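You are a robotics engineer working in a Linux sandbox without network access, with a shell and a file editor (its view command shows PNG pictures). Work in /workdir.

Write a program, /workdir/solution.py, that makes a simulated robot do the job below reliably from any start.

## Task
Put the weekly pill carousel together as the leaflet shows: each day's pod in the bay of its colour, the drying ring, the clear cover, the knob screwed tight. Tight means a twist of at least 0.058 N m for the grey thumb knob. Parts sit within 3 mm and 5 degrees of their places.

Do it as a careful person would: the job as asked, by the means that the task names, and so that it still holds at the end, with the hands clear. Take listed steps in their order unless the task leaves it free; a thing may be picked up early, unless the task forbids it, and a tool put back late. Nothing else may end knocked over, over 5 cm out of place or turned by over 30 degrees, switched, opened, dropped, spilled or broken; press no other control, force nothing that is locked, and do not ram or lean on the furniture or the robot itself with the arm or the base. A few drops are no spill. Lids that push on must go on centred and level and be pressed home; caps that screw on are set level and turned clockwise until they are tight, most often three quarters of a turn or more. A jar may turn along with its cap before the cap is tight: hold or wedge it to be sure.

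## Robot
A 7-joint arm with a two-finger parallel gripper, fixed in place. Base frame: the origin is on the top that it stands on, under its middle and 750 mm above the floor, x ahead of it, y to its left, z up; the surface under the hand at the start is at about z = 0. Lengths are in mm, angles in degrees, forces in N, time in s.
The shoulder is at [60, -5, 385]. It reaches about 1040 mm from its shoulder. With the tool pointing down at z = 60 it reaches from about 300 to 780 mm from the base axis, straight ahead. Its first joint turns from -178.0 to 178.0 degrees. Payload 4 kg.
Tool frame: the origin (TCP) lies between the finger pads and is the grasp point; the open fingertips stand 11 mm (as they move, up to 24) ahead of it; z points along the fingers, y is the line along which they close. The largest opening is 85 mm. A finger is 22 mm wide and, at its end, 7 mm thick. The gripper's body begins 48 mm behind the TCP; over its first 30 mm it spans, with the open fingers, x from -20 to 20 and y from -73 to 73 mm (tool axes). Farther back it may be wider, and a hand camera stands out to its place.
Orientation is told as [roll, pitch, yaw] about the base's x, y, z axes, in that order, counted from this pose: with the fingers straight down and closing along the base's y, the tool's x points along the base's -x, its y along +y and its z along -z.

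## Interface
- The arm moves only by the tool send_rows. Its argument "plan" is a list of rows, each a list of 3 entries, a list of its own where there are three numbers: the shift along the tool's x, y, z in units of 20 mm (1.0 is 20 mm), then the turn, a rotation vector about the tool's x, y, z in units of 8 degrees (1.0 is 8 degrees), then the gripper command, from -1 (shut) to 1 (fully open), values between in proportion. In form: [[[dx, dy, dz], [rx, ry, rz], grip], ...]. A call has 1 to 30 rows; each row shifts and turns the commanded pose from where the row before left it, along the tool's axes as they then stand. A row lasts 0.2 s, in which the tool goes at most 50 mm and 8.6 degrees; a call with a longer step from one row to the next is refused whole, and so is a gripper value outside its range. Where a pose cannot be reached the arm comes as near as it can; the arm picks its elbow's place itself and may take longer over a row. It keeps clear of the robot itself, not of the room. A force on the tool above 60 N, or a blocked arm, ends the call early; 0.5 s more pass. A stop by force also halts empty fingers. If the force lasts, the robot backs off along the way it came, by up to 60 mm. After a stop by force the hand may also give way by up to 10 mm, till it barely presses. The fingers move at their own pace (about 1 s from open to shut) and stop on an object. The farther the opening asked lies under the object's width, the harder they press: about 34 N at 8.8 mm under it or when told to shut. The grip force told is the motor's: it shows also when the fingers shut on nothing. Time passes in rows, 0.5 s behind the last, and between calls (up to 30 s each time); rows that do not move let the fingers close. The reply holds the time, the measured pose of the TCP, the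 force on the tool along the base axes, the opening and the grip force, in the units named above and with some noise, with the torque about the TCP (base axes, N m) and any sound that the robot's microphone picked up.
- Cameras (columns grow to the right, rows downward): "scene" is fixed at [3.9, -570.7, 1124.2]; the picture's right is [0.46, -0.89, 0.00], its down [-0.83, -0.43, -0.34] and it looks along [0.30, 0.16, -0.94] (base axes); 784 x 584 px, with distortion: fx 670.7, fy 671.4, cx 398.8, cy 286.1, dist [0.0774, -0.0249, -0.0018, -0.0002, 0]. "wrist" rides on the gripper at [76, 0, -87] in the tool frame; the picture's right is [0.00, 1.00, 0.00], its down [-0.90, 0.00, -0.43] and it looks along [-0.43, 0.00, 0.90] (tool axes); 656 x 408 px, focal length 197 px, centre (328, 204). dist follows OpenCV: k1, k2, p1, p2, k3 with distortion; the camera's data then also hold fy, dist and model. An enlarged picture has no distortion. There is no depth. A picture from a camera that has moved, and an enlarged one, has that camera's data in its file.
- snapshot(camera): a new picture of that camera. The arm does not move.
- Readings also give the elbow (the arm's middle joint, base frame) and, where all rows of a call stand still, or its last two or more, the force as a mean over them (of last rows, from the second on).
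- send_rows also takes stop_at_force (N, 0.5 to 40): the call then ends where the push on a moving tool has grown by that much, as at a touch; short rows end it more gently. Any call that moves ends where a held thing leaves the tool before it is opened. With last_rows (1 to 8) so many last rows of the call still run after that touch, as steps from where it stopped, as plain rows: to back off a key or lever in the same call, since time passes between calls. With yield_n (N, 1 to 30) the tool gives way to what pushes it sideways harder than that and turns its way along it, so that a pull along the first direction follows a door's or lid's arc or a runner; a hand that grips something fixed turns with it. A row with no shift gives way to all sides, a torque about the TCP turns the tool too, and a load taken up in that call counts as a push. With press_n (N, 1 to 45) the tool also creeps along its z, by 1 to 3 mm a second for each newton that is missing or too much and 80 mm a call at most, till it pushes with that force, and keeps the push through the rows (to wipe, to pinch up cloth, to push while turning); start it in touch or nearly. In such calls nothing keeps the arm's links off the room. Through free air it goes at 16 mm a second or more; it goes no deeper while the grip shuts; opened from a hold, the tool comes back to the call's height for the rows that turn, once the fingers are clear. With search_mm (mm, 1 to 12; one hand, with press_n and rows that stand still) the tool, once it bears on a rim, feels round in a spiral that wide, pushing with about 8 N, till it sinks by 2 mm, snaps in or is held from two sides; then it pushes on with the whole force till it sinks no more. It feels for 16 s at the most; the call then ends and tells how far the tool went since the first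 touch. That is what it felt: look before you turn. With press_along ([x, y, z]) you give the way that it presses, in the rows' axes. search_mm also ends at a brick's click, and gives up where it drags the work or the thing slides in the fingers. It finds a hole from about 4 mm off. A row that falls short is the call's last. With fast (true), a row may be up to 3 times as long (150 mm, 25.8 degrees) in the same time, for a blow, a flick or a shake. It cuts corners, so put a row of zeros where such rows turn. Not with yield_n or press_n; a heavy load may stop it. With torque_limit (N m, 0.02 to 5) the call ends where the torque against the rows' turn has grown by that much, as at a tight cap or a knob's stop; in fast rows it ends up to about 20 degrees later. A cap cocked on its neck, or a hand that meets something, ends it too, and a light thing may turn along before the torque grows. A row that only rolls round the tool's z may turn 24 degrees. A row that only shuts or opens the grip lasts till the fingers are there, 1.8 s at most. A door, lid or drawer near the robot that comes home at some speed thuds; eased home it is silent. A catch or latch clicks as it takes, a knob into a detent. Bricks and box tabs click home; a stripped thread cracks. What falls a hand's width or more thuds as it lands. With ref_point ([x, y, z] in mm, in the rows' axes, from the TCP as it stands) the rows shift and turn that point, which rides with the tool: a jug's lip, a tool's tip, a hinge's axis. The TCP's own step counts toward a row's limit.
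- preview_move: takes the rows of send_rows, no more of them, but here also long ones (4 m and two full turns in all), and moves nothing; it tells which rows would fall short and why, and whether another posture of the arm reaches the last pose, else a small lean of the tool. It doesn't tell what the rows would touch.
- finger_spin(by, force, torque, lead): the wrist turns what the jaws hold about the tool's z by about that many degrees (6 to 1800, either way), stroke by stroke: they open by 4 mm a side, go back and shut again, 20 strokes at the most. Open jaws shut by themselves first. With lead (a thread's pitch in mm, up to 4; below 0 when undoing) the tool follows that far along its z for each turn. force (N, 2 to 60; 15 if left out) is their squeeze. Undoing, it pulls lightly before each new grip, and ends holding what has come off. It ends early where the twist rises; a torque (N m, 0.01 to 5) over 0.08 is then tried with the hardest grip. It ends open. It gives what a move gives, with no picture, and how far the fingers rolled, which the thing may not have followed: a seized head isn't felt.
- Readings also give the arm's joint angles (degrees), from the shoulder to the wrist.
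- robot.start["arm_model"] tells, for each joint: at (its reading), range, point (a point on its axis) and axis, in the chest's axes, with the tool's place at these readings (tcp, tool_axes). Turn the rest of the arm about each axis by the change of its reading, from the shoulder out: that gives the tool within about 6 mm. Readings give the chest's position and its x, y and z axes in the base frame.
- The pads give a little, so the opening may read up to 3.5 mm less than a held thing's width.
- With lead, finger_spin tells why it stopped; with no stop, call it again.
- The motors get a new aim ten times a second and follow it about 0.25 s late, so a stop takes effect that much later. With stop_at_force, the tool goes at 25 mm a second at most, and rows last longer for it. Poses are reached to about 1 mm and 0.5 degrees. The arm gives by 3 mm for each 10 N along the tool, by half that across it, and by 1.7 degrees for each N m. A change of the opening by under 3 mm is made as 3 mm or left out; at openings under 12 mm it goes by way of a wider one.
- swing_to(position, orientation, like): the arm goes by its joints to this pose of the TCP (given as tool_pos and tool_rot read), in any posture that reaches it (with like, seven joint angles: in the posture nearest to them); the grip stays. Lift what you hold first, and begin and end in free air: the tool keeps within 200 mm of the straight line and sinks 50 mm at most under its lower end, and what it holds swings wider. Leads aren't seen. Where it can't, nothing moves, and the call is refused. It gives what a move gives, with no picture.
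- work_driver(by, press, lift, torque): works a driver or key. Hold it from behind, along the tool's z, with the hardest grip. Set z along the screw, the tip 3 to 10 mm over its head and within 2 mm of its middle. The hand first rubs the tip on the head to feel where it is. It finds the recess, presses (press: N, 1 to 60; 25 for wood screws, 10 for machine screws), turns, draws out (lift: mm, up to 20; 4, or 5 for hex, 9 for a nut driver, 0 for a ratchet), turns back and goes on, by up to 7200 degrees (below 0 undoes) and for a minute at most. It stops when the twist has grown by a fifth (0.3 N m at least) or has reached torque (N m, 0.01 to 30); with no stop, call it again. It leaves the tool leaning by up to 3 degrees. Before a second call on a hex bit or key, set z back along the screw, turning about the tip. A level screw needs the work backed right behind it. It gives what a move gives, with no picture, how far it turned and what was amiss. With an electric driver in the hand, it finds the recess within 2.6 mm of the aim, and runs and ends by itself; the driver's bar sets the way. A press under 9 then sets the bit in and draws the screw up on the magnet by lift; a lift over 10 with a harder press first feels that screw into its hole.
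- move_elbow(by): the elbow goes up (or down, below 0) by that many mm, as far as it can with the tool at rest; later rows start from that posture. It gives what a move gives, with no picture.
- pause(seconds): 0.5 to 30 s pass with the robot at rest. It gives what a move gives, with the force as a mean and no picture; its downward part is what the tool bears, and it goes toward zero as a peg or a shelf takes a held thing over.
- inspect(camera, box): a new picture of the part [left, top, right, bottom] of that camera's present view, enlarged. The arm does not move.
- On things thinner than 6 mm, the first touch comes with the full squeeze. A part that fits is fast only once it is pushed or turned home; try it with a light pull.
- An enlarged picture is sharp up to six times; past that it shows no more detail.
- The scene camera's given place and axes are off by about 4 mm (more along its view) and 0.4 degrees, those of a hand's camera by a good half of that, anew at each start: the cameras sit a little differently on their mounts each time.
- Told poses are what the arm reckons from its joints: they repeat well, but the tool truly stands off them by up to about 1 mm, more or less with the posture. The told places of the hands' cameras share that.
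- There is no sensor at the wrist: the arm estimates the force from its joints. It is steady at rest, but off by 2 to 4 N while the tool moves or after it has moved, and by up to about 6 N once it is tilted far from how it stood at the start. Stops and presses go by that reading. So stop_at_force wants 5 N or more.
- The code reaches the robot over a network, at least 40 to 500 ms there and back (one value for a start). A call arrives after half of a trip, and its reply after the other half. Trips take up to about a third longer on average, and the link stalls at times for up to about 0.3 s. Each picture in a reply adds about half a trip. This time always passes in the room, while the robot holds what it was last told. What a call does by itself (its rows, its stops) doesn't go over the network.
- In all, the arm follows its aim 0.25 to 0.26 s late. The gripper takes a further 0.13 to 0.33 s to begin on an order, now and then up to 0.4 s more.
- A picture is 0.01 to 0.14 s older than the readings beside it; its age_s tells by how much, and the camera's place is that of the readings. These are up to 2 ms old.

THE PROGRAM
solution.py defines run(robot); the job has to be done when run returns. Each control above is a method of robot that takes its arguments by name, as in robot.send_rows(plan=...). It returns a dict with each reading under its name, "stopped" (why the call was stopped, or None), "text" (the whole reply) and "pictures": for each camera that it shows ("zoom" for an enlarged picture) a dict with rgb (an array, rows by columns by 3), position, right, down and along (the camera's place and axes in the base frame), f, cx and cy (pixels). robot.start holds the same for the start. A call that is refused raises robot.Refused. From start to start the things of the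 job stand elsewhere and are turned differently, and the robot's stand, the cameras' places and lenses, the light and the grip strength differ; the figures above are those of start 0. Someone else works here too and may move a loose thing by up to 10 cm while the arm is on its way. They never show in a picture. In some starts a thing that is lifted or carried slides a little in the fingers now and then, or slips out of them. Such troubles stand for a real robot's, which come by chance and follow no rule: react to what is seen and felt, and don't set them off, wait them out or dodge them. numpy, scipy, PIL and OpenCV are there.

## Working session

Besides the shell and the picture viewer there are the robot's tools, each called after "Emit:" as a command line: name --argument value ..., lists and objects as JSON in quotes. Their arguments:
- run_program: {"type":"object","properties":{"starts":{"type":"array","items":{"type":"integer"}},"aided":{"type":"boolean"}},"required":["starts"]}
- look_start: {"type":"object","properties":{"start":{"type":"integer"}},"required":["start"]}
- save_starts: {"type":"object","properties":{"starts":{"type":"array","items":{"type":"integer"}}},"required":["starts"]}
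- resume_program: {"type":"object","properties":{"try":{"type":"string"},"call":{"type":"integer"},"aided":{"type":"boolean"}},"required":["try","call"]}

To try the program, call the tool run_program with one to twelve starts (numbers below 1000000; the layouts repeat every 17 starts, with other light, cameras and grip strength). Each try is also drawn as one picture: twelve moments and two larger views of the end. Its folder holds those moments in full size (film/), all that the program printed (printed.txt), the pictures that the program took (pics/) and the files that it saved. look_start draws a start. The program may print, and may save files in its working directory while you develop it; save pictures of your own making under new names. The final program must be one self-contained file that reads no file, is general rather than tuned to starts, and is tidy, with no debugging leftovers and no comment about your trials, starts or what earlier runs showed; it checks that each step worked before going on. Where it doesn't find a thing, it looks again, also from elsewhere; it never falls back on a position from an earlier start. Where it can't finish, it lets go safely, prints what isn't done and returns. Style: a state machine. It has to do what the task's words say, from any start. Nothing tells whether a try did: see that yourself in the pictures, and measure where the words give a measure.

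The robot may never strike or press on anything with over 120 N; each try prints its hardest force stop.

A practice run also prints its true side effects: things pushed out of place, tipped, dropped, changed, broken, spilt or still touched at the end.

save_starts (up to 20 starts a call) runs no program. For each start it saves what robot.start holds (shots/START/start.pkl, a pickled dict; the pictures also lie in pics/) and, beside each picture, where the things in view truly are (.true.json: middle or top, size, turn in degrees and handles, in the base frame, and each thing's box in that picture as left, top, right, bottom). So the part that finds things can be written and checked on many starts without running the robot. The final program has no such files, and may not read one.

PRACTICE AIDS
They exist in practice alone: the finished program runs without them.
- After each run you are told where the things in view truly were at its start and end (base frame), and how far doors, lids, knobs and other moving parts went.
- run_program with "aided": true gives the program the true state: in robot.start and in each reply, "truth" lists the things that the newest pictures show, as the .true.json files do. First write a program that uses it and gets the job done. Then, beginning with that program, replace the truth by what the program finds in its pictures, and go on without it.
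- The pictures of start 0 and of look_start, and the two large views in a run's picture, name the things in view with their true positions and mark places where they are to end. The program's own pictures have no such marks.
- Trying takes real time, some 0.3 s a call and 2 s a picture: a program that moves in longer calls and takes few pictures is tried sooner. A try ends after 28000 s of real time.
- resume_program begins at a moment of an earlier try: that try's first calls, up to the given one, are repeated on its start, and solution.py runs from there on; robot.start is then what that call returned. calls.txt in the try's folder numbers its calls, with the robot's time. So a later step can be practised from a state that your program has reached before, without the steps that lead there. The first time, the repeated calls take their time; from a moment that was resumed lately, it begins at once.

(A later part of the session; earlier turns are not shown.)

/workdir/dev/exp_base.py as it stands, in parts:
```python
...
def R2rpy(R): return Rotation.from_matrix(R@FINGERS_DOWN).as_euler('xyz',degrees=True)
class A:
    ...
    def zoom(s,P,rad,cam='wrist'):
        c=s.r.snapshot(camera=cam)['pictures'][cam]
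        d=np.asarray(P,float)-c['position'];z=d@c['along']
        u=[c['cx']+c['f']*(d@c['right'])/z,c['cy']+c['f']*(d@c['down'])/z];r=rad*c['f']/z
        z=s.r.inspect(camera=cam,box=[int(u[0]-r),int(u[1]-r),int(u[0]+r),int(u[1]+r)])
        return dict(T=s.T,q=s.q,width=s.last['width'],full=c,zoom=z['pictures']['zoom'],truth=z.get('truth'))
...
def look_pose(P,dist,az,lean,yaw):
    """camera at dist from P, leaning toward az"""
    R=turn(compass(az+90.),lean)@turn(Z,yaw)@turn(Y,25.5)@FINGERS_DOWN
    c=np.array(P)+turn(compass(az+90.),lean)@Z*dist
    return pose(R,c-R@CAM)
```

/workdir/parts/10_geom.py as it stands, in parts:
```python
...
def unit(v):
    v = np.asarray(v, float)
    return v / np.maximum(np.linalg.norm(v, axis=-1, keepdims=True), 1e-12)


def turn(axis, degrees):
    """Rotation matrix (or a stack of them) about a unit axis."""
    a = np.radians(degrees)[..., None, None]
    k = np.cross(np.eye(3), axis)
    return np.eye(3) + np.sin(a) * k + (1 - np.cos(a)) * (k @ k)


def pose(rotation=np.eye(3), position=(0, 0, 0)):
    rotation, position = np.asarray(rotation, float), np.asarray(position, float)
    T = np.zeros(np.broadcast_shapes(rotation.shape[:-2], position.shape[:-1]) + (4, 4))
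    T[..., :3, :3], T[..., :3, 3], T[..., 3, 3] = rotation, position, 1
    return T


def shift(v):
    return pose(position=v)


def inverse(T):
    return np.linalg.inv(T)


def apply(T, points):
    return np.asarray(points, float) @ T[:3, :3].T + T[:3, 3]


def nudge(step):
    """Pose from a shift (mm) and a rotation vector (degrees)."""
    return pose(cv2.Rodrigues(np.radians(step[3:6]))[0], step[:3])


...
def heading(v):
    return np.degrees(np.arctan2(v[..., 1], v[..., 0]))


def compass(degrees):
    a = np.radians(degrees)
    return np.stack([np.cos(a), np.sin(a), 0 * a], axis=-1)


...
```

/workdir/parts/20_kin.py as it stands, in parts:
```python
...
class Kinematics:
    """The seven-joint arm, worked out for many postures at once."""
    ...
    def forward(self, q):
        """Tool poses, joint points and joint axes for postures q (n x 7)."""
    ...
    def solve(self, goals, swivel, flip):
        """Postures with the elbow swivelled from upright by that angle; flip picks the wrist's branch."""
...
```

View /workdir/v/a.png

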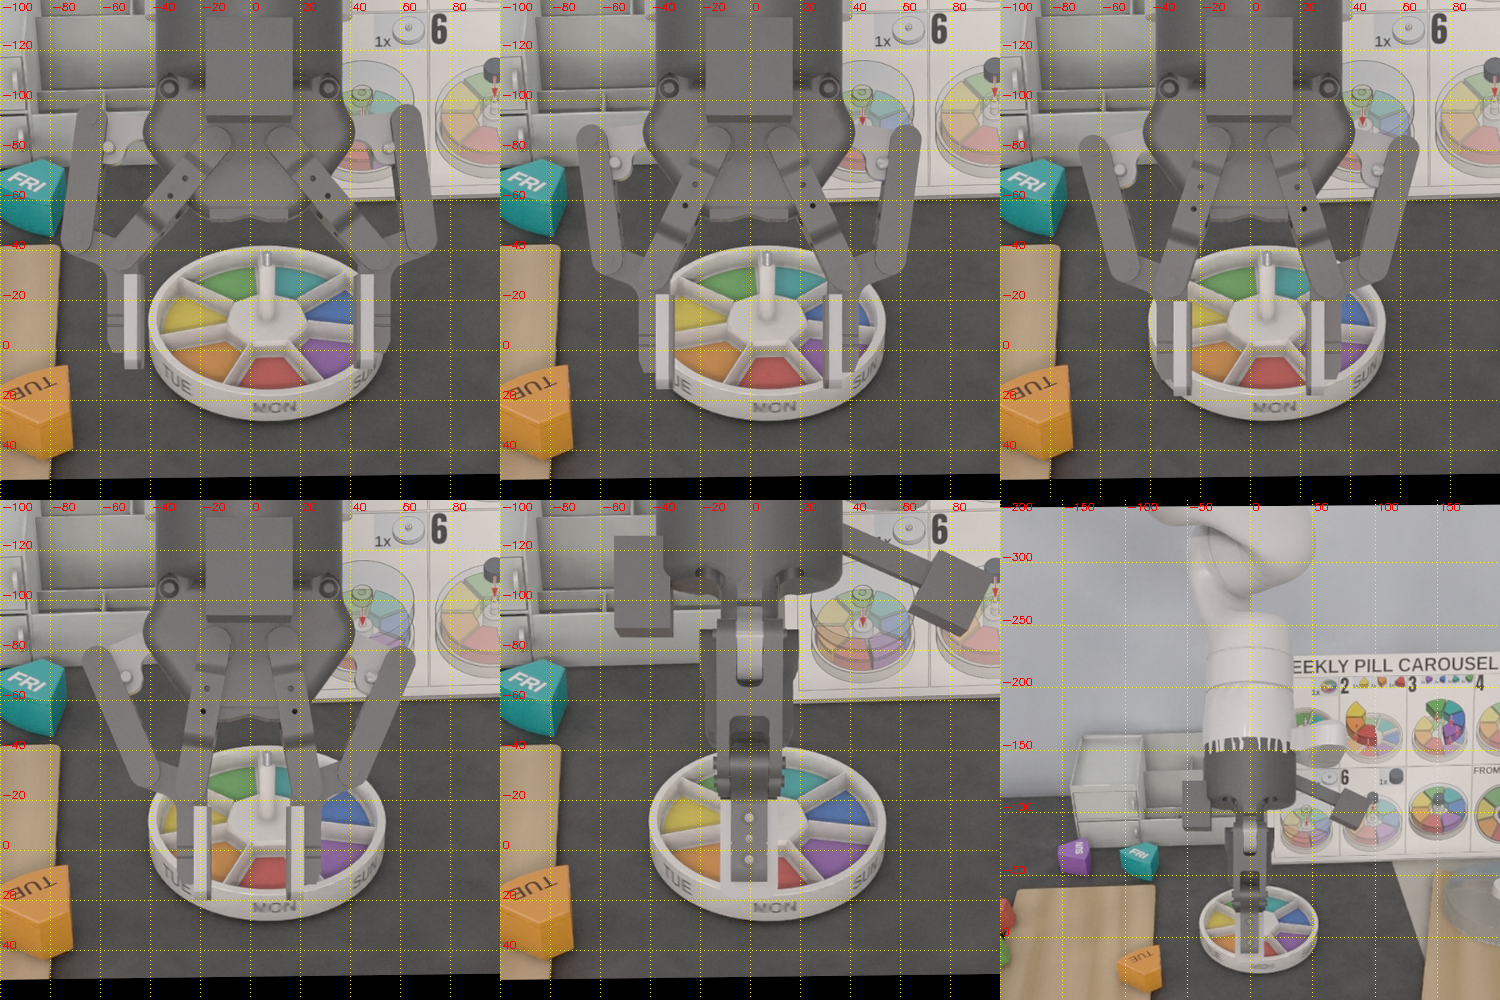

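```bash
cd /workdir; cat > parts/30_solid.py <<'EOF'
# ----------------------------------------------------------------------------
# Solids and the robot's own shape
# ----------------------------------------------------------------------------

def rectangle(x0, x1, y0, y1):
    return np.array([[x0, y0], [x1, y0], [x1, y1], [x0, y1]], float)


def circle(radius, count=24):
    return radius * compass(np.arange(count) * 360 / count)[:, :2]


def at_height(outline, z):
    return np.column_stack([outline, np.full(len(outline), float(z))])


class Prism:
    """A convex, anticlockwise outline drawn out from z0 to z1 in its own frame.

    The margin is the distance that the robot is to keep from it.
    """

    def __init__(self, frame, outline, z0, z1, margin=0.0):
        edges = np.roll(outline, -1, 0) - outline
        self.normals = unit(edges[:, ::-1] * [1, -1])
        if len(outline) < 12:
            self.normals = np.vstack([self.normals, circle(1, 16)])
        self.offsets = (outline @ self.normals.T).max(0)
        self.to_local, self.z0, self.z1, self.margin = inverse(frame), z0, z1, margin
        corners = apply(frame, np.vstack([at_height(outline, z0), at_height(outline, z1)]))
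        self.low, self.high = corners.min(0), corners.max(0)

    def distance(self, points):
        p = apply(self.to_local, points)
        side = (p[..., :2] @ self.normals.T - self.offsets).max(-1)
        end = np.maximum(self.z0 - p[..., 2], p[..., 2] - self.z1)
        outside = np.hypot(np.maximum(side, 0), np.maximum(end, 0))
        return outside + np.minimum(np.maximum(side, end), 0) - self.margin


def clearance(centres, radii, solids, enough=15.0):
    """Least gap between each set of balls (n x m x 3) and the solids, up to 'enough'."""
    least = np.full(centres.shape[:2], enough)
    if len(centres) == 0:
        return np.zeros(0)
    low, high = centres.min(0) - radii[:, None], centres.max(0) + radii[:, None]
    for solid in solids:
        reach = enough + solid.margin
        near = ((low < solid.high + reach) & (high > solid.low - reach)).all(1)
        if near.any():
            least[:, near] = np.minimum(least[:, near], solid.distance(centres[:, near]) - radii[near])
    return least.min(1)


def carried(poses, balls):
    """Centres of balls (m x 4: centre and radius) that ride with each of the poses."""
    return balls[:, :3] @ poses[:, :3, :3].transpose(0, 2, 1) + poses[:, None, :3, 3]


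FULL_OPENING = 85.0
PAD_HALF_WIDTH = 11.0
PAD_LENGTH = 37.5

STAND = [
    Prism(pose(), rectangle(-88, 125, -130, 215), 62, 100, 4),
    Prism(pose(), circle(108), 0, 62, 4),
    Prism(shift([60, 0, 0]), circle(50), 100, 320, 12),
    Prism(shift([60, 0, 0]), circle(78), 320, 435, 12),
]
MAST = [
    Prism(shift([-50, 170, 0]), circle(42), 100, 900, 20),
    Prism(shift([-50, 170, 0]), circle(120), 680, 950, 20),
]


def fingertip(opening):
    """How far the fingertips stand ahead of the TCP; they swing on a link as they close."""
    return np.sqrt(57.15 ** 2 - (opening / 2 - 5.6) ** 2) - 32.85


def hand_balls(opening):
    """The hand at that opening as balls in the tool frame."""
    finger = [(x, out, back, 1.0) for x in (-10, 0, 10) for out in (1, 6.5) for back in (1, 7, 14, 22, 30, 37)]
    finger += [(x, 10, back, 4.0) for x in (-3.5, 3.5) for back in (10, 16, 22, 28, 34)]
    finger += [(x, out, back, 6.5) for x in (-8, 0, 8) for out, back in ((8, 44), (17, 47), (26, 51))]
    face, tip = opening / 2, fingertip(opening)
    balls = [(x, face + out, tip - back, r) for x, out, back, r in finger]
    crank = np.array([55 + 0.09 * opening, -68 - 0.24 * opening])
    for share in (0.25, 0.5, 0.75, 1.0):
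        outer = (1 - share) * np.array([face + 26, tip - 51]) + share * crank
        inner = (1 - share) * np.array([face + 8, tip - 44]) + share * np.array([13, -80])
        balls += [(x, *outer, 8.0) for x in (-7, 7)] + [(x, *inner, 8.0) for x in (-12, 0, 12)]
    balls += [(0, 20, -70, 21), (0, 36, -85, 19), (80, 10, -101, 21), (58, 26, -152, 28)]
    balls += [(x, -y, z, r) for x, y, z, r in balls]
    balls += [(0, 0, -68, 21), (-42, 0, -103, 27), (52, 0, -115, 14), (58, 0, -152, 28), (0, 0, -268, 54)]
    balls += [(0, 0, z, 43) for z in (-122, -155, -190, -225)]
    return np.array(balls, float)


def arm_balls(joints):
    """Centres and radii of balls round the upper arm and the forearm."""
    shoulder, elbow, wrist = (joints[:, [i]] for i in (Kinematics.SHOULDER, Kinematics.ELBOW, Kinematics.WRIST))
    upper = np.array([0.35, 0.5, 0.65, 0.82, 1.0])[:, None]
    fore = np.array([0.2, 0.36, 0.52, 0.68, 0.84, 1.0])[:, None]
    centres = np.concatenate([shoulder + upper * (elbow - shoulder), elbow + fore * (wrist - elbow)], 1)
    return centres, np.array([52, 50, 55, 66, 78, 66, 52, 45, 45, 54, 62.0])


# The workplace in the desk's frame: the origin lies under the middle of the
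# organiser, x runs to the right along the back wall, y towards that wall.
DESK = rectangle(-477, 723, -763, 87)
MAT = rectangle(-477, 346, -480, 87)
ORGANISER = rectangle(-132, 132, -83.5, 83.5)
ORGANISER_HEIGHT = 110.0
SHELF = rectangle(550, 730, -505, 90)
SHELF_TOP = 390.0


def furniture(desk):
    """All that stands on or round the desk and has to be left alone."""
    sideways = desk @ pose(np.column_stack([Y, Z, X]))
    leaflet = np.array([[-146, 0], [90, 0], [90, 272], [25, 272]], float)
    return [
        Prism(desk, ORGANISER, 0, ORGANISER_HEIGHT, 6),
        Prism(desk, rectangle(-132, -30, -96, 0), 0, 95, 4),
        Prism(sideways, leaflet, 140, 600, 8),
        Prism(desk, SHELF, SHELF_TOP - 22, SHELF_TOP + 240, 15),
        Prism(desk, rectangle(590, 730, -440, 30), 230, SHELF_TOP, 10),
        Prism(desk, rectangle(-1500, 1500, 88, 400), -100, 2000, 20),
        Prism(desk, rectangle(725, 1000, -2000, 400), -100, 2000, 12),
    ]


EOF
cat parts/10_geom.py parts/20_kin.py parts/30_solid.py dev/exp_base.py - > solution.py <<'EOF'
def run(robot):
    a=A(robot);out=[]
    desk=pose(position=[330,663,0]);F=furniture(desk)
    things={'base':([491,401,20],95),'pod':([501,135,20],42),'knob':([584,231,10],26),'ring':([689,30,12],26),'cover':([750,411,35],95)}
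    S=F+STAND+MAST+[Prism(pose(),rectangle(-2000,2000,-2000,2000),-100,42),Prism(shift([491,401,0]),circle(15),0,90),Prism(shift([750,411,0]),circle(25),0,60)]
    H=hand_balls(85)
    def clear(q):
        T,J,_=a.k.forward(q);c,r=arm_balls(J)
        return np.minimum(clearance(carried(T,H),H[:,3],S),clearance(c,r,F+MAST))
    def go(Ts):
        sws=np.array([0,25,-25,50,-50.]*2);fl=np.arange(10)>=5
        G=np.repeat(np.array(Ts),10,0);sw=np.tile(sws,len(Ts))
        q,ok=a.k.solve(G,sw,np.tile(fl,len(Ts)))
        ok[ok]=clear(q[ok])>5
        c=np.abs(sw)*.5+np.abs(q-a.q).max(1)+1e6*~ok
        for i in np.argsort(c)[:25]:
            if ok[i] and clear(np.linspace(a.q,q[i],40)).min()>0:
                try: a.last=robot.swing_to(position=G[i][:3,3].tolist(),orientation=R2rpy(G[i][:3,:3]).tolist(),like=q[i].tolist())
                except robot.Refused as e: print('refused',e);continue
                if a.last['stopped'] or np.abs(a.q-q[i]).max()>5: print(a.last['stopped'],a.q-q[i])
                return True
        return False
    for name,(P,rad) in things.items():
        print(name,go([look_pose(P,300,heading(-np.array(P)),l,y) for y in range(0,360,30) for l in (0.,20.)]))
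        h=heading(-np.array(P))
        for az,lean in [(0,0),(0,25),(60,35),(120,35),(180,30),(240,35),(300,35),(0,45),(0,62),(70,62),(-70,62),(0,75)]:
            for d in ((220,260) if rad>50 else (170,200,240)):
                if go([look_pose(P,d,h+az,float(lean),float(y)) for y in range(0,360,30)]):
                    v=a.zoom(P,rad);v['name']=name;out.append(v)
                    if rad>50:
                        v=a.zoom(np.array(P)*[1,1,0]+[0,0,48],40 if name=='base' else 25);v['name']=name+'z';out.append(v)
                    break
            else: print('no view',name,az,lean)
    pickle.dump(out,open('out.pkl','wb'))
EOF
```

```text
(no output)
```

Emit:
run_program --starts '[8]'

```text
start 8: the program ran to its end; ended at 330 s after 206 calls; force stops 0; side effects: none; picture: runs/004_start8/film.png
truly, at the start (base frame, mm): pill carousel base middle [491.0, 401.0, 40.0], turned -25.0 degrees; monday pod middle [333.0, 507.0, 17.0], turned -17.0 degrees; tuesday pod middle [496.0, 235.0, 17.0], turned -160.0 degrees; wednesday pod middle [501.0, 135.0, 17.0], turned -5.0 degrees; thursday pod middle [357.0, 123.0, 17.0], turned -123.0 degrees; friday pod middle [176.0, 128.0, 17.0], turned 17.0 degrees; saturday pod middle [289.0, 399.0, 26.0], turned -20.0 degrees; drying ring middle [689.0, 30.0, 12.0], turned 162.0 degrees; clear cover middle [750.0, 411.0, 31.0], turned 9.0 degrees; grey thumb knob middle [584.0, 231.0, 9.0], turned -40.0 degrees; pod board middle [214.0, 348.0, 5.0], turned -4.0 degrees
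truly, at the end (base frame, mm): pill carousel base middle [491.0, 401.0, 40.0], turned -25.0 degrees; monday pod middle [333.0, 507.0, 17.0], turned -17.0 degrees; tuesday pod middle [554.0, 280.0, 17.0], turned 151.0 degrees; wednesday pod middle [501.0, 135.0, 17.0], turned -5.0 degrees; thursday pod middle [357.0, 123.0, 17.0], turned -123.0 degrees; friday pod middle [176.0, 128.0, 17.0], turned 17.0 degrees; saturday pod middle [289.0, 399.0, 26.0], turned -20.0 degrees; sunday pod middle [103.0, 442.0, 22.0], turned -34.0 degrees; drying ring middle [689.0, 30.0, 12.0], turned 162.0 degrees; clear cover middle [750.0, 411.0, 31.0], turned 9.0 degrees; grey thumb knob middle [584.0, 231.0, 9.0], turned -40.0 degrees; cover board middle [795.0, 326.0, 5.0], turned -1.0 degrees; carousel leaflet middle [680.0, 628.0, 134.0], turned 0.0 degrees; binder clip middle [928.0, 250.0, 398.0], turned 80.0 degrees; binder clip jaw middle [935.0, 249.0, 406.0], turned to -0.0 degrees (shut 0.0, open 40.0)
truly, parts that move: upper organiser drawer slides from 0 (shut) to 130 (open) mm: 0 at the start, 0 to 0 on the way, 0 at the end; lower organiser drawer slides from 0 (shut) to 130 (open) mm: 1.5 at the start, 1.5 to 1.5 on the way, 1.5 at the end; binder clip jaw turns from 0 (shut) to 40 (open) degrees: -0 at the start, -0 to -0 on the way, -0 at the end
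base True
pod True
no view pod 0 62
no view pod 0 75
knob True
no view knob 0 75
ring True
None [-1.45  0.16 -5.21 -0.17  5.24 -0.65 -2.11]
no view ring 0 75
cover True
no view cover 120 35
no view cover 180 30
no view cover 240 35
None [ 1.64 -0.85  3.52  0.05 -6.79 -0.64  4.72]
None [-0.69  0.98 -1.62  0.13 -5.6   0.93  6.86]
```

```bash
cd /workdir/dev; cat > t3.py <<'EOF'
from common import *
o=pickle.load(open('/workdir/runs/004_start8/out.pkl','rb'))
def g(n,i):
    im=[v for v in o if v['name']==n][i]['zoom']['rgb'][:,:,::-1]
    return (255*(im/255.)**.8).astype(np.uint8)
a=[g('basez',0),g('basez',7),g('basez',-1),g('base',8),g('pod',-1),g('coverz',0),g('coverz',-1),g('cover',-1),g('knob',2)]
cv2.imwrite('/workdir/v/a.png',np.vstack([np.hstack([x[:,80:-80] for x in a[i:i+3]]) for i in (0,3,6)]))
EOF
python3 t3.py
```

```text
(no output)
```

View /workdir/v/a.png

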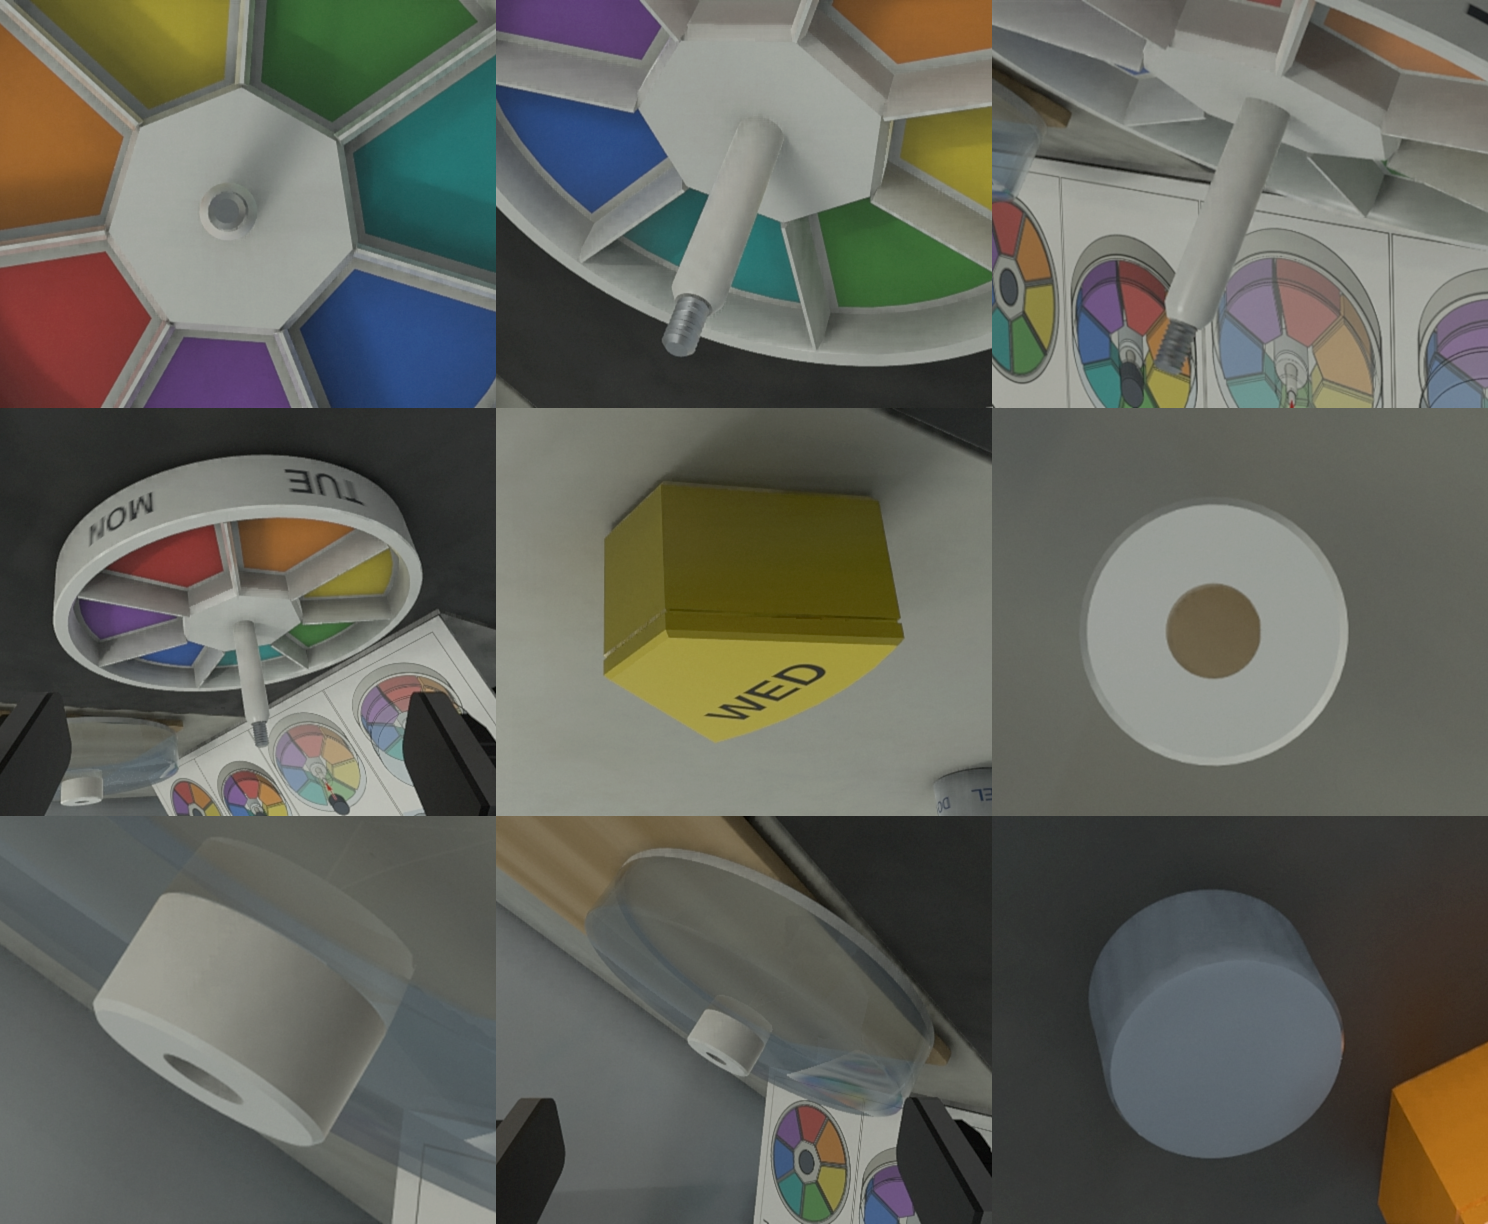

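```bash
cd /workdir; python3 - <<'EOF'
s=open('parts/30_solid.py').read()
s=s.replace('''        return outside + np.minimum(np.maximum(side, end), 0) - self.margin
''','''        return outside + np.minimum(np.maximum(side, end), 0) - self.margin

    def hides(self, eye, points):
        """Which of the points cannot be seen from the eye."""
        planes = np.vstack([at_height(self.normals, 0), Z, -Z])
        limits = np.r_[self.offsets, self.z1, -self.z0] + self.margin
        start = planes @ apply(self.to_local, eye) - limits
        rate = apply(self.to_local, points) @ planes.T - limits - start
        crossing = -start / np.where(np.abs(rate) < 1e-9, 1e-9, rate)
        enters = np.where(rate < 0, crossing, 0).max(-1)
        leaves = np.where(rate >= 0, crossing, 1).min(-1)
        return np.maximum(enters, 0) < np.minimum(leaves, 1)
''')
s=s.replace('''def arm_balls(joints):''','''def hand_screens(tool, opening):
    """The parts of the hand that stand in its own camera's view."""
    face, tip = opening / 2, fingertip(opening)
    return [Prism(tool, rectangle(-12, 12, face - 0.3, face + 15), tip - 45, tip + 1),
            Prism(tool, rectangle(-12, 12, -face - 15, -face + 0.3), tip - 45, tip + 1),
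            Prism(tool, rectangle(-21, 21, -77, 77), -200, tip - 39)]


def arm_balls(joints):''')
open('parts/30_solid.py','w').write(s)
EOF
cat > parts/40_view.py <<'EOF'
# ----------------------------------------------------------------------------
# Pictures
# ----------------------------------------------------------------------------

class View:
    """A picture with its camera. 'screens' are solids known to block the sight."""

    CHANNELS = np.array([[0.33, 0.33, 0.33], [0.7, -0.7, 0], [0.4, 0.4, -0.8]], np.float32)

    def __init__(self, picture, mount=np.eye(4), screens=()):
        axes = np.column_stack([picture["right"], picture["down"], picture["along"]])
        self.told = pose(Rotation.from_matrix(axes).as_matrix(), picture["position"])
        self.frame = self.told @ mount
        self.focal = np.array([picture["f"], picture.get("fy", picture["f"])])
        self.centre = np.array([picture["cx"], picture["cy"]]) - 0.5
        self.distortion = picture.get("dist")
        self.screens = list(screens)
        self.rgb = np.ascontiguousarray(picture["rgb"], np.uint8)
        self.size = np.array(self.rgb.shape[1::-1])
        self.channels = cv2.GaussianBlur(np.sqrt(self.rgb.astype(np.float32) + 12) @ self.CHANNELS.T, (0, 0), 0.9)

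    @property
    def eye(self):
        return self.frame[:3, 3]

    def project(self, points, frame=None):
        frame = self.frame if frame is None else frame
        local = (np.asarray(points, float) - frame[:3, 3]) @ frame[:3, :3]
        xy = local[..., :2] / np.maximum(local[..., 2:], 1e-3)
        if self.distortion is not None:
            k1, k2, p1, p2, k3 = self.distortion
            x, y = np.clip(xy[..., :1], -3, 3), np.clip(xy[..., 1:], -3, 3)
            r = np.minimum(x * x + y * y, 2.5)
            xy = xy * (1 + r * (k1 + r * (k2 + r * k3))) + np.concatenate(
                [2 * p1 * x * y + p2 * (r + 2 * x * x), p1 * (r + 2 * y * y) + 2 * p2 * x * y], -1)
        return xy * self.focal + self.centre

    def scale(self, points):
        """Pixels per mm at the points."""
        return self.focal[0] / np.maximum((np.asarray(points) - self.eye) @ self.frame[:3, 2], 1.0)

    def sees(self, points, screens=()):
        pixels = self.project(points)
        seen = ((pixels > 3) & (pixels < self.size - 4)).all(-1)
        for solid in [*self.screens, *screens]:
            if seen.any():
                seen[seen] = ~solid.hides(self.eye, points[seen])
        return seen

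    def sample(self, image, pixels):
        flat = np.clip(pixels, -9, 9999).astype(np.float32).reshape(len(pixels), -1, 2)
        values = cv2.remap(image, flat, None, cv2.INTER_LINEAR, borderMode=cv2.BORDER_REPLICATE)
        return values.reshape(pixels.shape[:-1] + image.shape[2:])

    def lines(self, points, tangents):
        """Pixels and unit normals of short edges in space."""
        pixels = self.project(points)
        return pixels, unit(self.project(points + 0.1 * tangents) - pixels)[..., ::-1] * [1, -1]

    def nearest_edges(self, pixels, normals, reach):
        """Offset along each normal to the likeliest edge within reach (pixels), and its strength."""
        steps = np.arange(-np.ceil(reach) - 2, np.ceil(reach) + 2.1)
        sideways = np.array([-3, -1.5, 0, 1.5, 3])[:, None] * (normals[:, None, None, ::-1] * [1, -1])
        across = pixels[:, None] + steps[:, None] * normals[:, None]
        profile = self.sample(self.channels, across[:, :, None] + sideways).mean(2)
        slope = np.linalg.norm(profile[:, 2:] - profile[:, :-2], axis=2) / 2
        before, here, after = slope[:, :-2], slope[:, 1:-1], slope[:, 2:]
        steps = steps[2:-2]
        merit = np.sqrt(here) * np.exp(-0.5 * (steps / reach) ** 2) * ((here >= before) & (here >= after))
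        best = np.arange(len(pixels)), merit.argmax(1)
        bend = np.minimum(before[best] - 2 * here[best] + after[best], -1e-6)
        offset = steps[best[1]] + np.clip(0.5 * (before[best] - after[best]) / bend, -1, 1)
        return offset, np.where(merit[best] > 0, here[best], 0)


EOF
cat > dev/load.py <<'EOF'
import glob,types,sys
def load(upto='99'):
    src=''.join(open(f).read() for f in sorted(glob.glob('/workdir/parts/*.py')) if f.split('/')[-1][:2]<=upto)
    open('/workdir/dev/_sol.py','w').write(src)
    import importlib,_sol
    return importlib.reload(_sol)
EOF
cat > dev/measure.py <<'EOF'
from common import *
from load import load
globals().update(vars(load('40')))
o=pickle.load(open('/workdir/runs/004_start8/out.pkl','rb'))
for v in o: v['v']=View(v['zoom'],screens=hand_screens(v['T'],85))
D0=dict(rr=15,rh=23,rc=1,rb=5.6, kr=15,kh=18,kc=.8, hr=14,hh=45,hb=30,hc=1,hbore=5.2, cr=78,ch=30,
 pin=-23,pw=10,pcx=17,pcy=29.5,pmx=21.5,pmy=15,ph=34, Ro=80,Ri=73,Rh=24,postr=4.5,postz=68,studr=3,studz=80,hep=22,hepz=22,fz=4,fin=26,fs=3,fo=70)
def circ(r,z,n=48):
    a=compass(np.arange(n)*360/n);return a*r+Z*z,np.cross(Z,a),a
def seg(a,b,n):
    a,b=np.array(a,float),np.array(b,float);t=np.linspace(.12,.88,n)[:,None];return a+t*(b-a),np.tile(unit(b-a),(n,1))
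def lathe(prof,eye,closed=True):
    out=[];prof=np.array(prof,float)
    nrm=[np.array([0,-1.])]+[unit([b[1]-a[1],a[0]-b[0]]) for a,b in zip(prof,prof[1:])]+[np.array([0,1.])]
    for i,(r,z) in enumerate(prof):
        p,t,a=circ(r,z)
        f=[np.sum((a*n[0]+Z*n[1])*(eye-p),1)>0 for n in nrm[i:i+2]]
        out.append((p,t,f[0]!=f[1]))
    (r,z0),(_,z1)=prof[:2];d=np.hypot(*eye[:2])
    for s in (1,-1):
        a=compass(heading(eye)+s*np.degrees(np.arccos(min(1,r/d))))*r
        out.append((*seg(a+Z*z0,a+Z*z1,6),np.full(6,d>2.5*r)))
    return out
def edges(n,D,eye):
    g=lambda *k:[D[x] for x in k]
    if n=='ring':
        r,h,c,b=g('rr','rh','rc','rb');e=lathe([(r,0),(r,h-c),(r-c,h)],eye)+[(*circ(b,h,24)[:2],np.ones(24,bool))]
    if n=='knob':
        r,h,c=g('kr','kh','kc');e=lathe([(r,0),(r,h-c),(r-c,h)],eye)
    if n=='coverz':
        r,h,c,b,z=g('hr','hh','hc','hbore','hb');e=lathe([(r,z),(r,h-c),(r-c,h)],eye)+[(*circ(b,h,24)[:2],np.ones(24,bool))]
    if n=='cover': e=lathe([(D['cr'],0),(D['cr'],D['ch'])],eye)
    if n=='pod':
        O=np.array([[-23,-D['pw']],[D['pcx'],-D['pcy']],[D['pmx'],-D['pmy']],[-D['pin'],0],[D['pmx'],D['pmy']],[D['pcx'],D['pcy']],[-23,D['pw']]]);h=D['ph'];e=[]
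        N=unit((np.roll(O,-1,0)-O)[:,::-1]*[1,-1]);f=np.sum(N*(eye[:2]-O),1)>0
        for i in range(7):
            a,b=O[i],O[(i+1)%7]
            e+=[(*seg([*a,h],[*b,h],8),np.full(8,not f[i])),(*seg([*a,0],[*b,0],8),np.full(8,f[i])),(*seg([*a,0],[*a,h],6),np.full(6,f[i]!=f[i-1]))]
    if n in('base','basez'):
        e=lathe([(D['Ro'],0),(D['Ro'],D['Rh'])],eye)[:2]+[(*circ(D['Ri'],D['Rh'])[:2],np.ones(48,bool))]
        if n=='basez':
            e+=lathe([(D['postr'],40),(D['postr'],66)],eye)[2:]
            e+=lathe([(D['studr'],72),(D['studr'],D['studz'])],eye)[1:2]
        for k in range(7):
            R=turn(Z,k*360/7.)
            if n=='basez':
                p,t=seg([D['hep'],-9,D['hepz']],[D['hep'],9,D['hepz']],4);e.append((p@R.T,t@R.T,np.ones(4,bool)))
            L=[seg([D['fin'],-8,D['fz']],[D['fin'],8,D['fz']],4)]
            for s in (1,-1):
                u=compass(s*180/7.);w=compass(s*(180/7.-90))
                L.append(seg(u*30+w*D['fs']+Z*D['fz'],u*68+w*D['fs']+Z*D['fz'],6))
            a=compass(np.linspace(-18,18,6));L.append((a*D['fo']+Z*D['fz'],np.cross(Z,a)))
            for p,t in L:
                el=R.T@eye;c=p+(el-p)*((22-p[:,2:])/(el[2]-p[:,2:]))
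                vis=(c[:,0]>24.5)&(np.hypot(c[:,0],c[:,1])<71)&(c[:,0]*np.sin(np.pi/7)-abs(c[:,1])*np.cos(np.pi/7)>2)
                e.append((p@R.T,t@R.T,vis))
    return [np.concatenate(x) for x in zip(*e)]
P0={'base':(491,401,0,-25-90),'pod':(501,135,0,-5),'knob':(584,231,0,0),'ring':(689,30,0,0),'cover':(750,411,9,0)}
names=list(P0);keys=list(D0)
def unpack(x):
    C=nudge(x[:6]);D={k:D0[k]+x[6+i] for i,k in enumerate(keys)};j=6+len(keys)
    P={n:pose(turn(Z,P0[n][3]+x[j+4*i+3]),np.array(P0[n][:3])+x[j+4*i:j+4*i+3]) for i,n in enumerate(names)}
    return C,D,P
x=np.zeros(6+len(keys)+20);sh=np.zeros((len(o),2))
sig=np.r_[[3]*3,[.3]*3,[3]*len(keys),[2,2,.5,10]*5]
for reach in (6,4,3,2,1.5,1,1,.7,.7):
    C,D,P=unpack(x);obs=[]
    for i,v in enumerate(o):
        V=v['v'];V.frame=V.told@C;T=P[v['name'].rstrip('z')];eye=apply(inverse(T),V.eye)
        p,t,m=edges(v['name'],D,eye);W=apply(T,p);m&=V.sees(W);sc=V.scale(T[:3,3])
        u,n=V.lines(W[m],t[m]@T[:3,:3].T);u=u+sh[i]*sc;off,st=V.nearest_edges(u,n,reach*sc)
        obs.append((eye,m,u+n*off[:,None],n,sc,st>.03))
    def res(x,store=False):
        C,D,P=unpack(x);r=[x/sig*.3]
        for i,(v,(eye,m,tg,n,sc,w)) in enumerate(zip(o,obs)):
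            V=v['v'];T=P[v['name'].rstrip('z')]
            e=np.sum((tg-V.project(apply(T,edges(v['name'],D,eye)[0][m]),V.told@C))*n,1)/sc
            if store:
                ww=w/(1+((e-n@sh[i])/(reach/4))**2);sh[i]=np.linalg.solve(n.T@(n*ww[:,None])+np.eye(2)*(30 if reach>2.5 else .3),n.T@(e*ww));v['w']=ww;v['e']=e-n@sh[i]
            ww=v['w'];s=np.linalg.solve(n.T@(n*ww[:,None])+np.eye(2)*3,n.T@(e*ww))
            r+= [(e-n@s)*np.sqrt(ww),s*1.7]
        return np.concatenate(r)
    r0=res(x,True);J=np.stack([(res(x+d*.01)-r0)/.01 for d in np.eye(len(x))],1)
    x-=np.linalg.lstsq(J,r0,rcond=None)[0];res(x,True)
C,D,P=unpack(x);print(x[:6]);print({k:round(float(v),2) for k,v in D.items()});print(x[-20:].reshape(5,4));print('shift rms',sh.std(0),np.abs(sh).max())
for n in set(v['name'] for v in o): print(n,np.median(np.abs(np.concatenate([v['e'] for v in o if v['name']==n]))).round(3))
def g(n,k):
    i=[i for i,v in enumerate(o) if v['name']==n][k];v=o[i];V=v['v'];eye,m,tg,nn,sc,w=obs[i]
    im=(255*(V.rgb[:,:,::-1]/255.)**.8).astype(np.uint8).copy()
    for u in V.project(apply(P[n.rstrip('z')],edges(n,D,eye)[0][m]),V.told@C)+sh[i]*sc: cv2.circle(im,tuple((u*16).astype(int)),16,(255,0,255),-1,cv2.LINE_AA,4)
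    return im[:,80:-80]
a=[g('basez',0),g('basez',7),g('base',1),g('pod',0),g('pod',3),g('cover',3)]
cv2.imwrite('/workdir/v/a.png',np.vstack([np.hstack(a[i:i+3]) for i in (0,3)]))
EOF
cd dev; time python3 measure.py
```

```text
[ 5.08 -0.13 -0.25  0.35 -0.53 -0.29]
{'rr': 16.27, 'rh': 22.42, 'rc': 1.21, 'rb': 6.19, 'kr': 15.12, 'kh': 17.63, 'kc': 0.38, 'hr': 16.24, 'hh': 45.91, 'hb': 29.79, 'hc': 1.17, 'hbore': 5.65, 'cr': 80.47, 'ch': 28.11, 'pin': -23.57, 'pw': 10.78, 'pcx': 17.16, 'pcy': 30.05, 'pmx': 21.98, 'pmy': 15.88, 'ph': 31.93, 'Ro': 79.73, 'Ri': 74.34, 'Rh': 23.13, 'postr': 5.1, 'postz': 68.0, 'studr': 2.99, 'studz': 78.07, 'hep': 24.53, 'hepz': 20.93, 'fz': 1.16, 'fin': 25.8, 'fs': 1.86, 'fo': 71.19}
[[ 0.06  0.11  1.99  0.1 ]
 [-0.04 -0.11  1.4  -0.01]
 [ 0.38 -0.45 -0.24  0.  ]
 [-0.08 -0.56  0.89 -0.  ]
 [-0.48  0.16 -0.74 -0.  ]]
shift rms [0.49 0.28] 1.6420426113732116
base 0.524
knob 0.085
cover 0.214
ring 0.059
coverz 0.035
basez 0.274
pod 0.066
real	0m32.681s
user	0m33.490s
sys	0m0.312s
```

View /workdir/v/a.png

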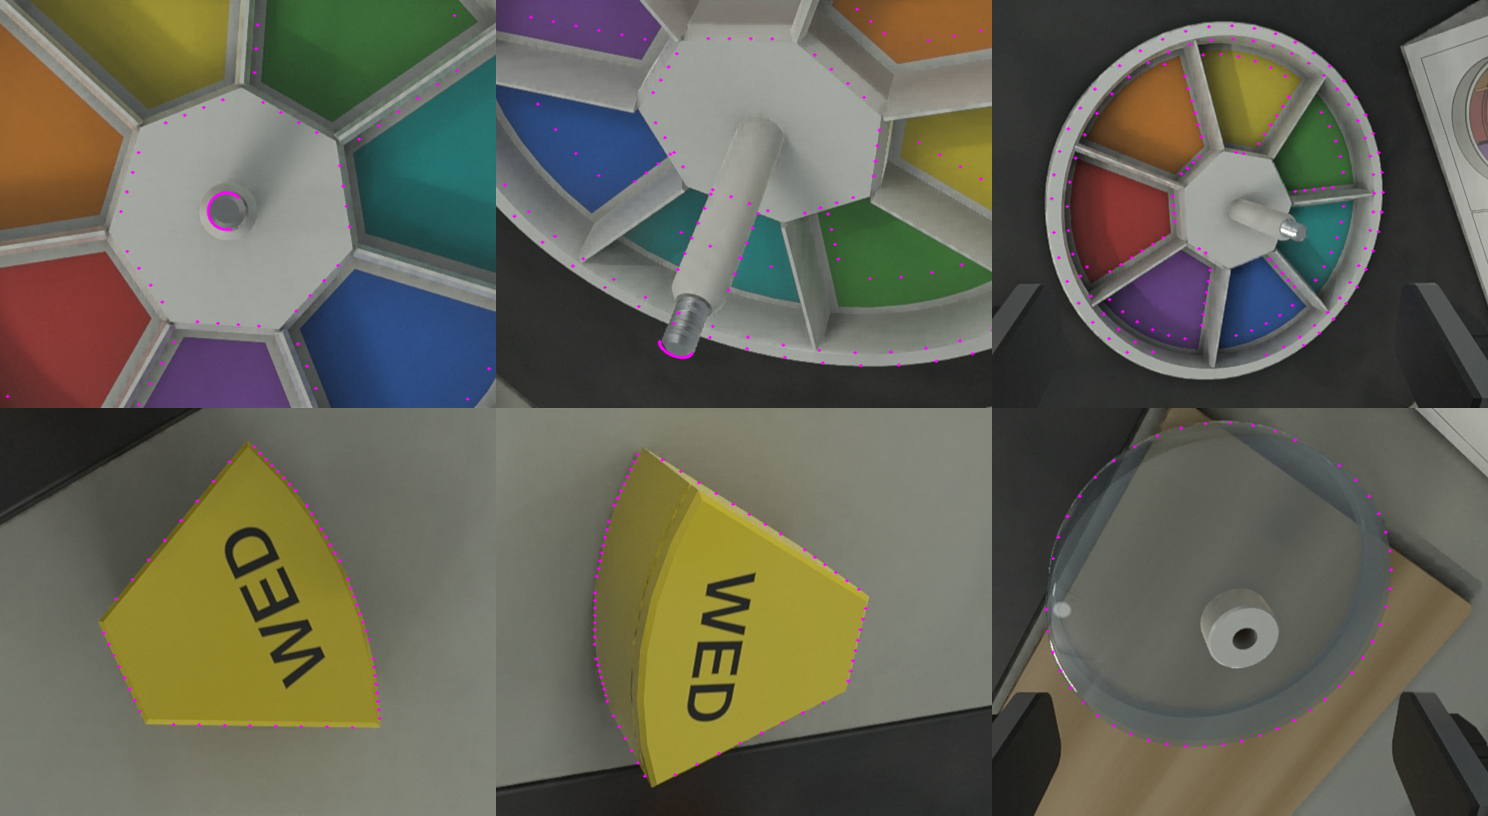

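```bash
cd /workdir/dev; python3 - <<'EOF'
s=open('measure.py').read()
s=s.replace("Ro=80,Ri=73,Rh=24,postr=4.5,postz=68,studr=3,studz=80,hep=22,hepz=22,fz=4,fin=26,fs=3,fo=70","Ro=80,Ri=74,Rh=25,postr=5,studr=3,studz=79.5,hep=24.5,hepz=23,fz=9,fin=27,fs=3,fo=71,ptc=1,ptz=1,pbc=1,pbz=1,rbc=.5,kbc=.5,cc=1.")
s=s.replace("rr=15,rh=23,rc=1,rb=5.6","rr=16,rh=23,rc=1,rb=6").replace("hr=14","hr=16").replace("cr=78,ch=30","cr=80,ch=29")
s=s.replace("lathe([(r,0),(r,h-c),(r-c,h)],eye)+[","lathe([(r-D['rbc'],0),(r,D['rbc']),(r,h-c),(r-c,h)],eye,1)+[")
s=s.replace("e=lathe([(r,0),(r,h-c),(r-c,h)],eye)\n","e=lathe([(r-D['kbc'],0),(r,D['kbc']),(r,h-c),(r-c,h)],eye,1)\n")
s=s.replace("closed=True","j=0").replace("=prof[:2]","=prof[j:j+2]")
s=s.replace("""            e+=[(*seg([*a,h],[*b,h],8),np.full(8,not f[i])),(*seg([*a,0],[*b,0],8),np.full(8,f[i])),(*seg([*a,0],[*a,h],6),np.full(6,f[i]!=f[i-1]))]
""","""            lv=[(D['pbc'],0),(0,D['pbz']),(0,h-D['ptz']),(D['ptc'],h)]
            nn=[np.array([0,-1.]),unit([D['pbz'],-D['pbc']]),np.array([1.,0]),unit([D['ptz'],D['ptc']]),np.array([0,1.])]
            for j,(ins,z) in enumerate(lv):
                p,t=seg([*(a-ins*N[i]),z],[*(b-ins*N[i]),z],8)
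                ff=[(eye-p[0])@np.r_[N[i]*m[0],m[1]]>0 for m in nn[j:j+2]]
                e.append((p,t,np.full(8,ff[0]!=ff[1])))
            e+=[(*seg([*a,0],[*a,h],6),np.full(6,f[i]!=f[i-1]))]
""")
s=s.replace("[2,2,.5,10]*5","[2,2,.01,10]*5").replace("sh=np.zeros((len(o),2))","sh=np.zeros((len(o),2));x[:6]=[5,0,0,.35,-.5,-.3]").replace("(6,4,3,2,1.5,1,1,.7,.7)","(3,3,2,2,1.5,1.5,1,1,.7,.7,.7)")
s=s.replace("sig=np.r_[[3]*3,[.3]*3,[3]*len(keys)","sig=np.r_[[3]*3,[.3]*3,[.3 if k in 'ptc ptz pbc pbz rbc kbc'.split() else 3 for k in keys]")
open('measure.py','w').write(s)
EOF
time python3 measure.py
```

```text
[ 2.96 -1.1   1.75  0.05  0.14  0.06]
{'rr': 16.09, 'rh': 22.97, 'rc': 1.08, 'rb': 6.14, 'kr': 15.05, 'kh': 17.67, 'kc': 1.19, 'hr': 16.07, 'hh': 45.16, 'hb': 29.16, 'hc': 1.05, 'hbore': 5.6, 'cr': 79.86, 'ch': 27.79, 'pin': -23.06, 'pw': 10.62, 'pcx': 16.77, 'pcy': 29.72, 'pmx': 21.6, 'pmy': 15.25, 'ph': 33.82, 'Ro': 80.07, 'Ri': 74.83, 'Rh': 26.08, 'postr': 5.06, 'studr': 2.96, 'studz': 79.49, 'hep': 24.67, 'hepz': 25.09, 'fz': 14.16, 'fin': 29.18, 'fs': 4.31, 'fo': 70.79, 'ptc': 1.02, 'ptz': 0.92, 'pbc': 1.67, 'pbz': 1.48, 'rbc': 0.9, 'kbc': -0.18, 'cc': 1.0}
[[-0.22 -0.17  0.   -0.49]
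 [ 0.16 -0.11  0.   -0.29]
 [ 0.3  -0.37  0.    0.  ]
 [-0.02 -0.57  0.   -0.  ]
 [-0.42 -0.04 -0.    0.  ]]
shift rms [0.17 0.21] 0.6865010653845072
base 0.064
pod 0.046
knob 0.122
ring 0.023
basez 0.05
cover 0.181
coverz 0.018
real	0m44.397s
user	0m45.553s
sys	0m0.276s
```

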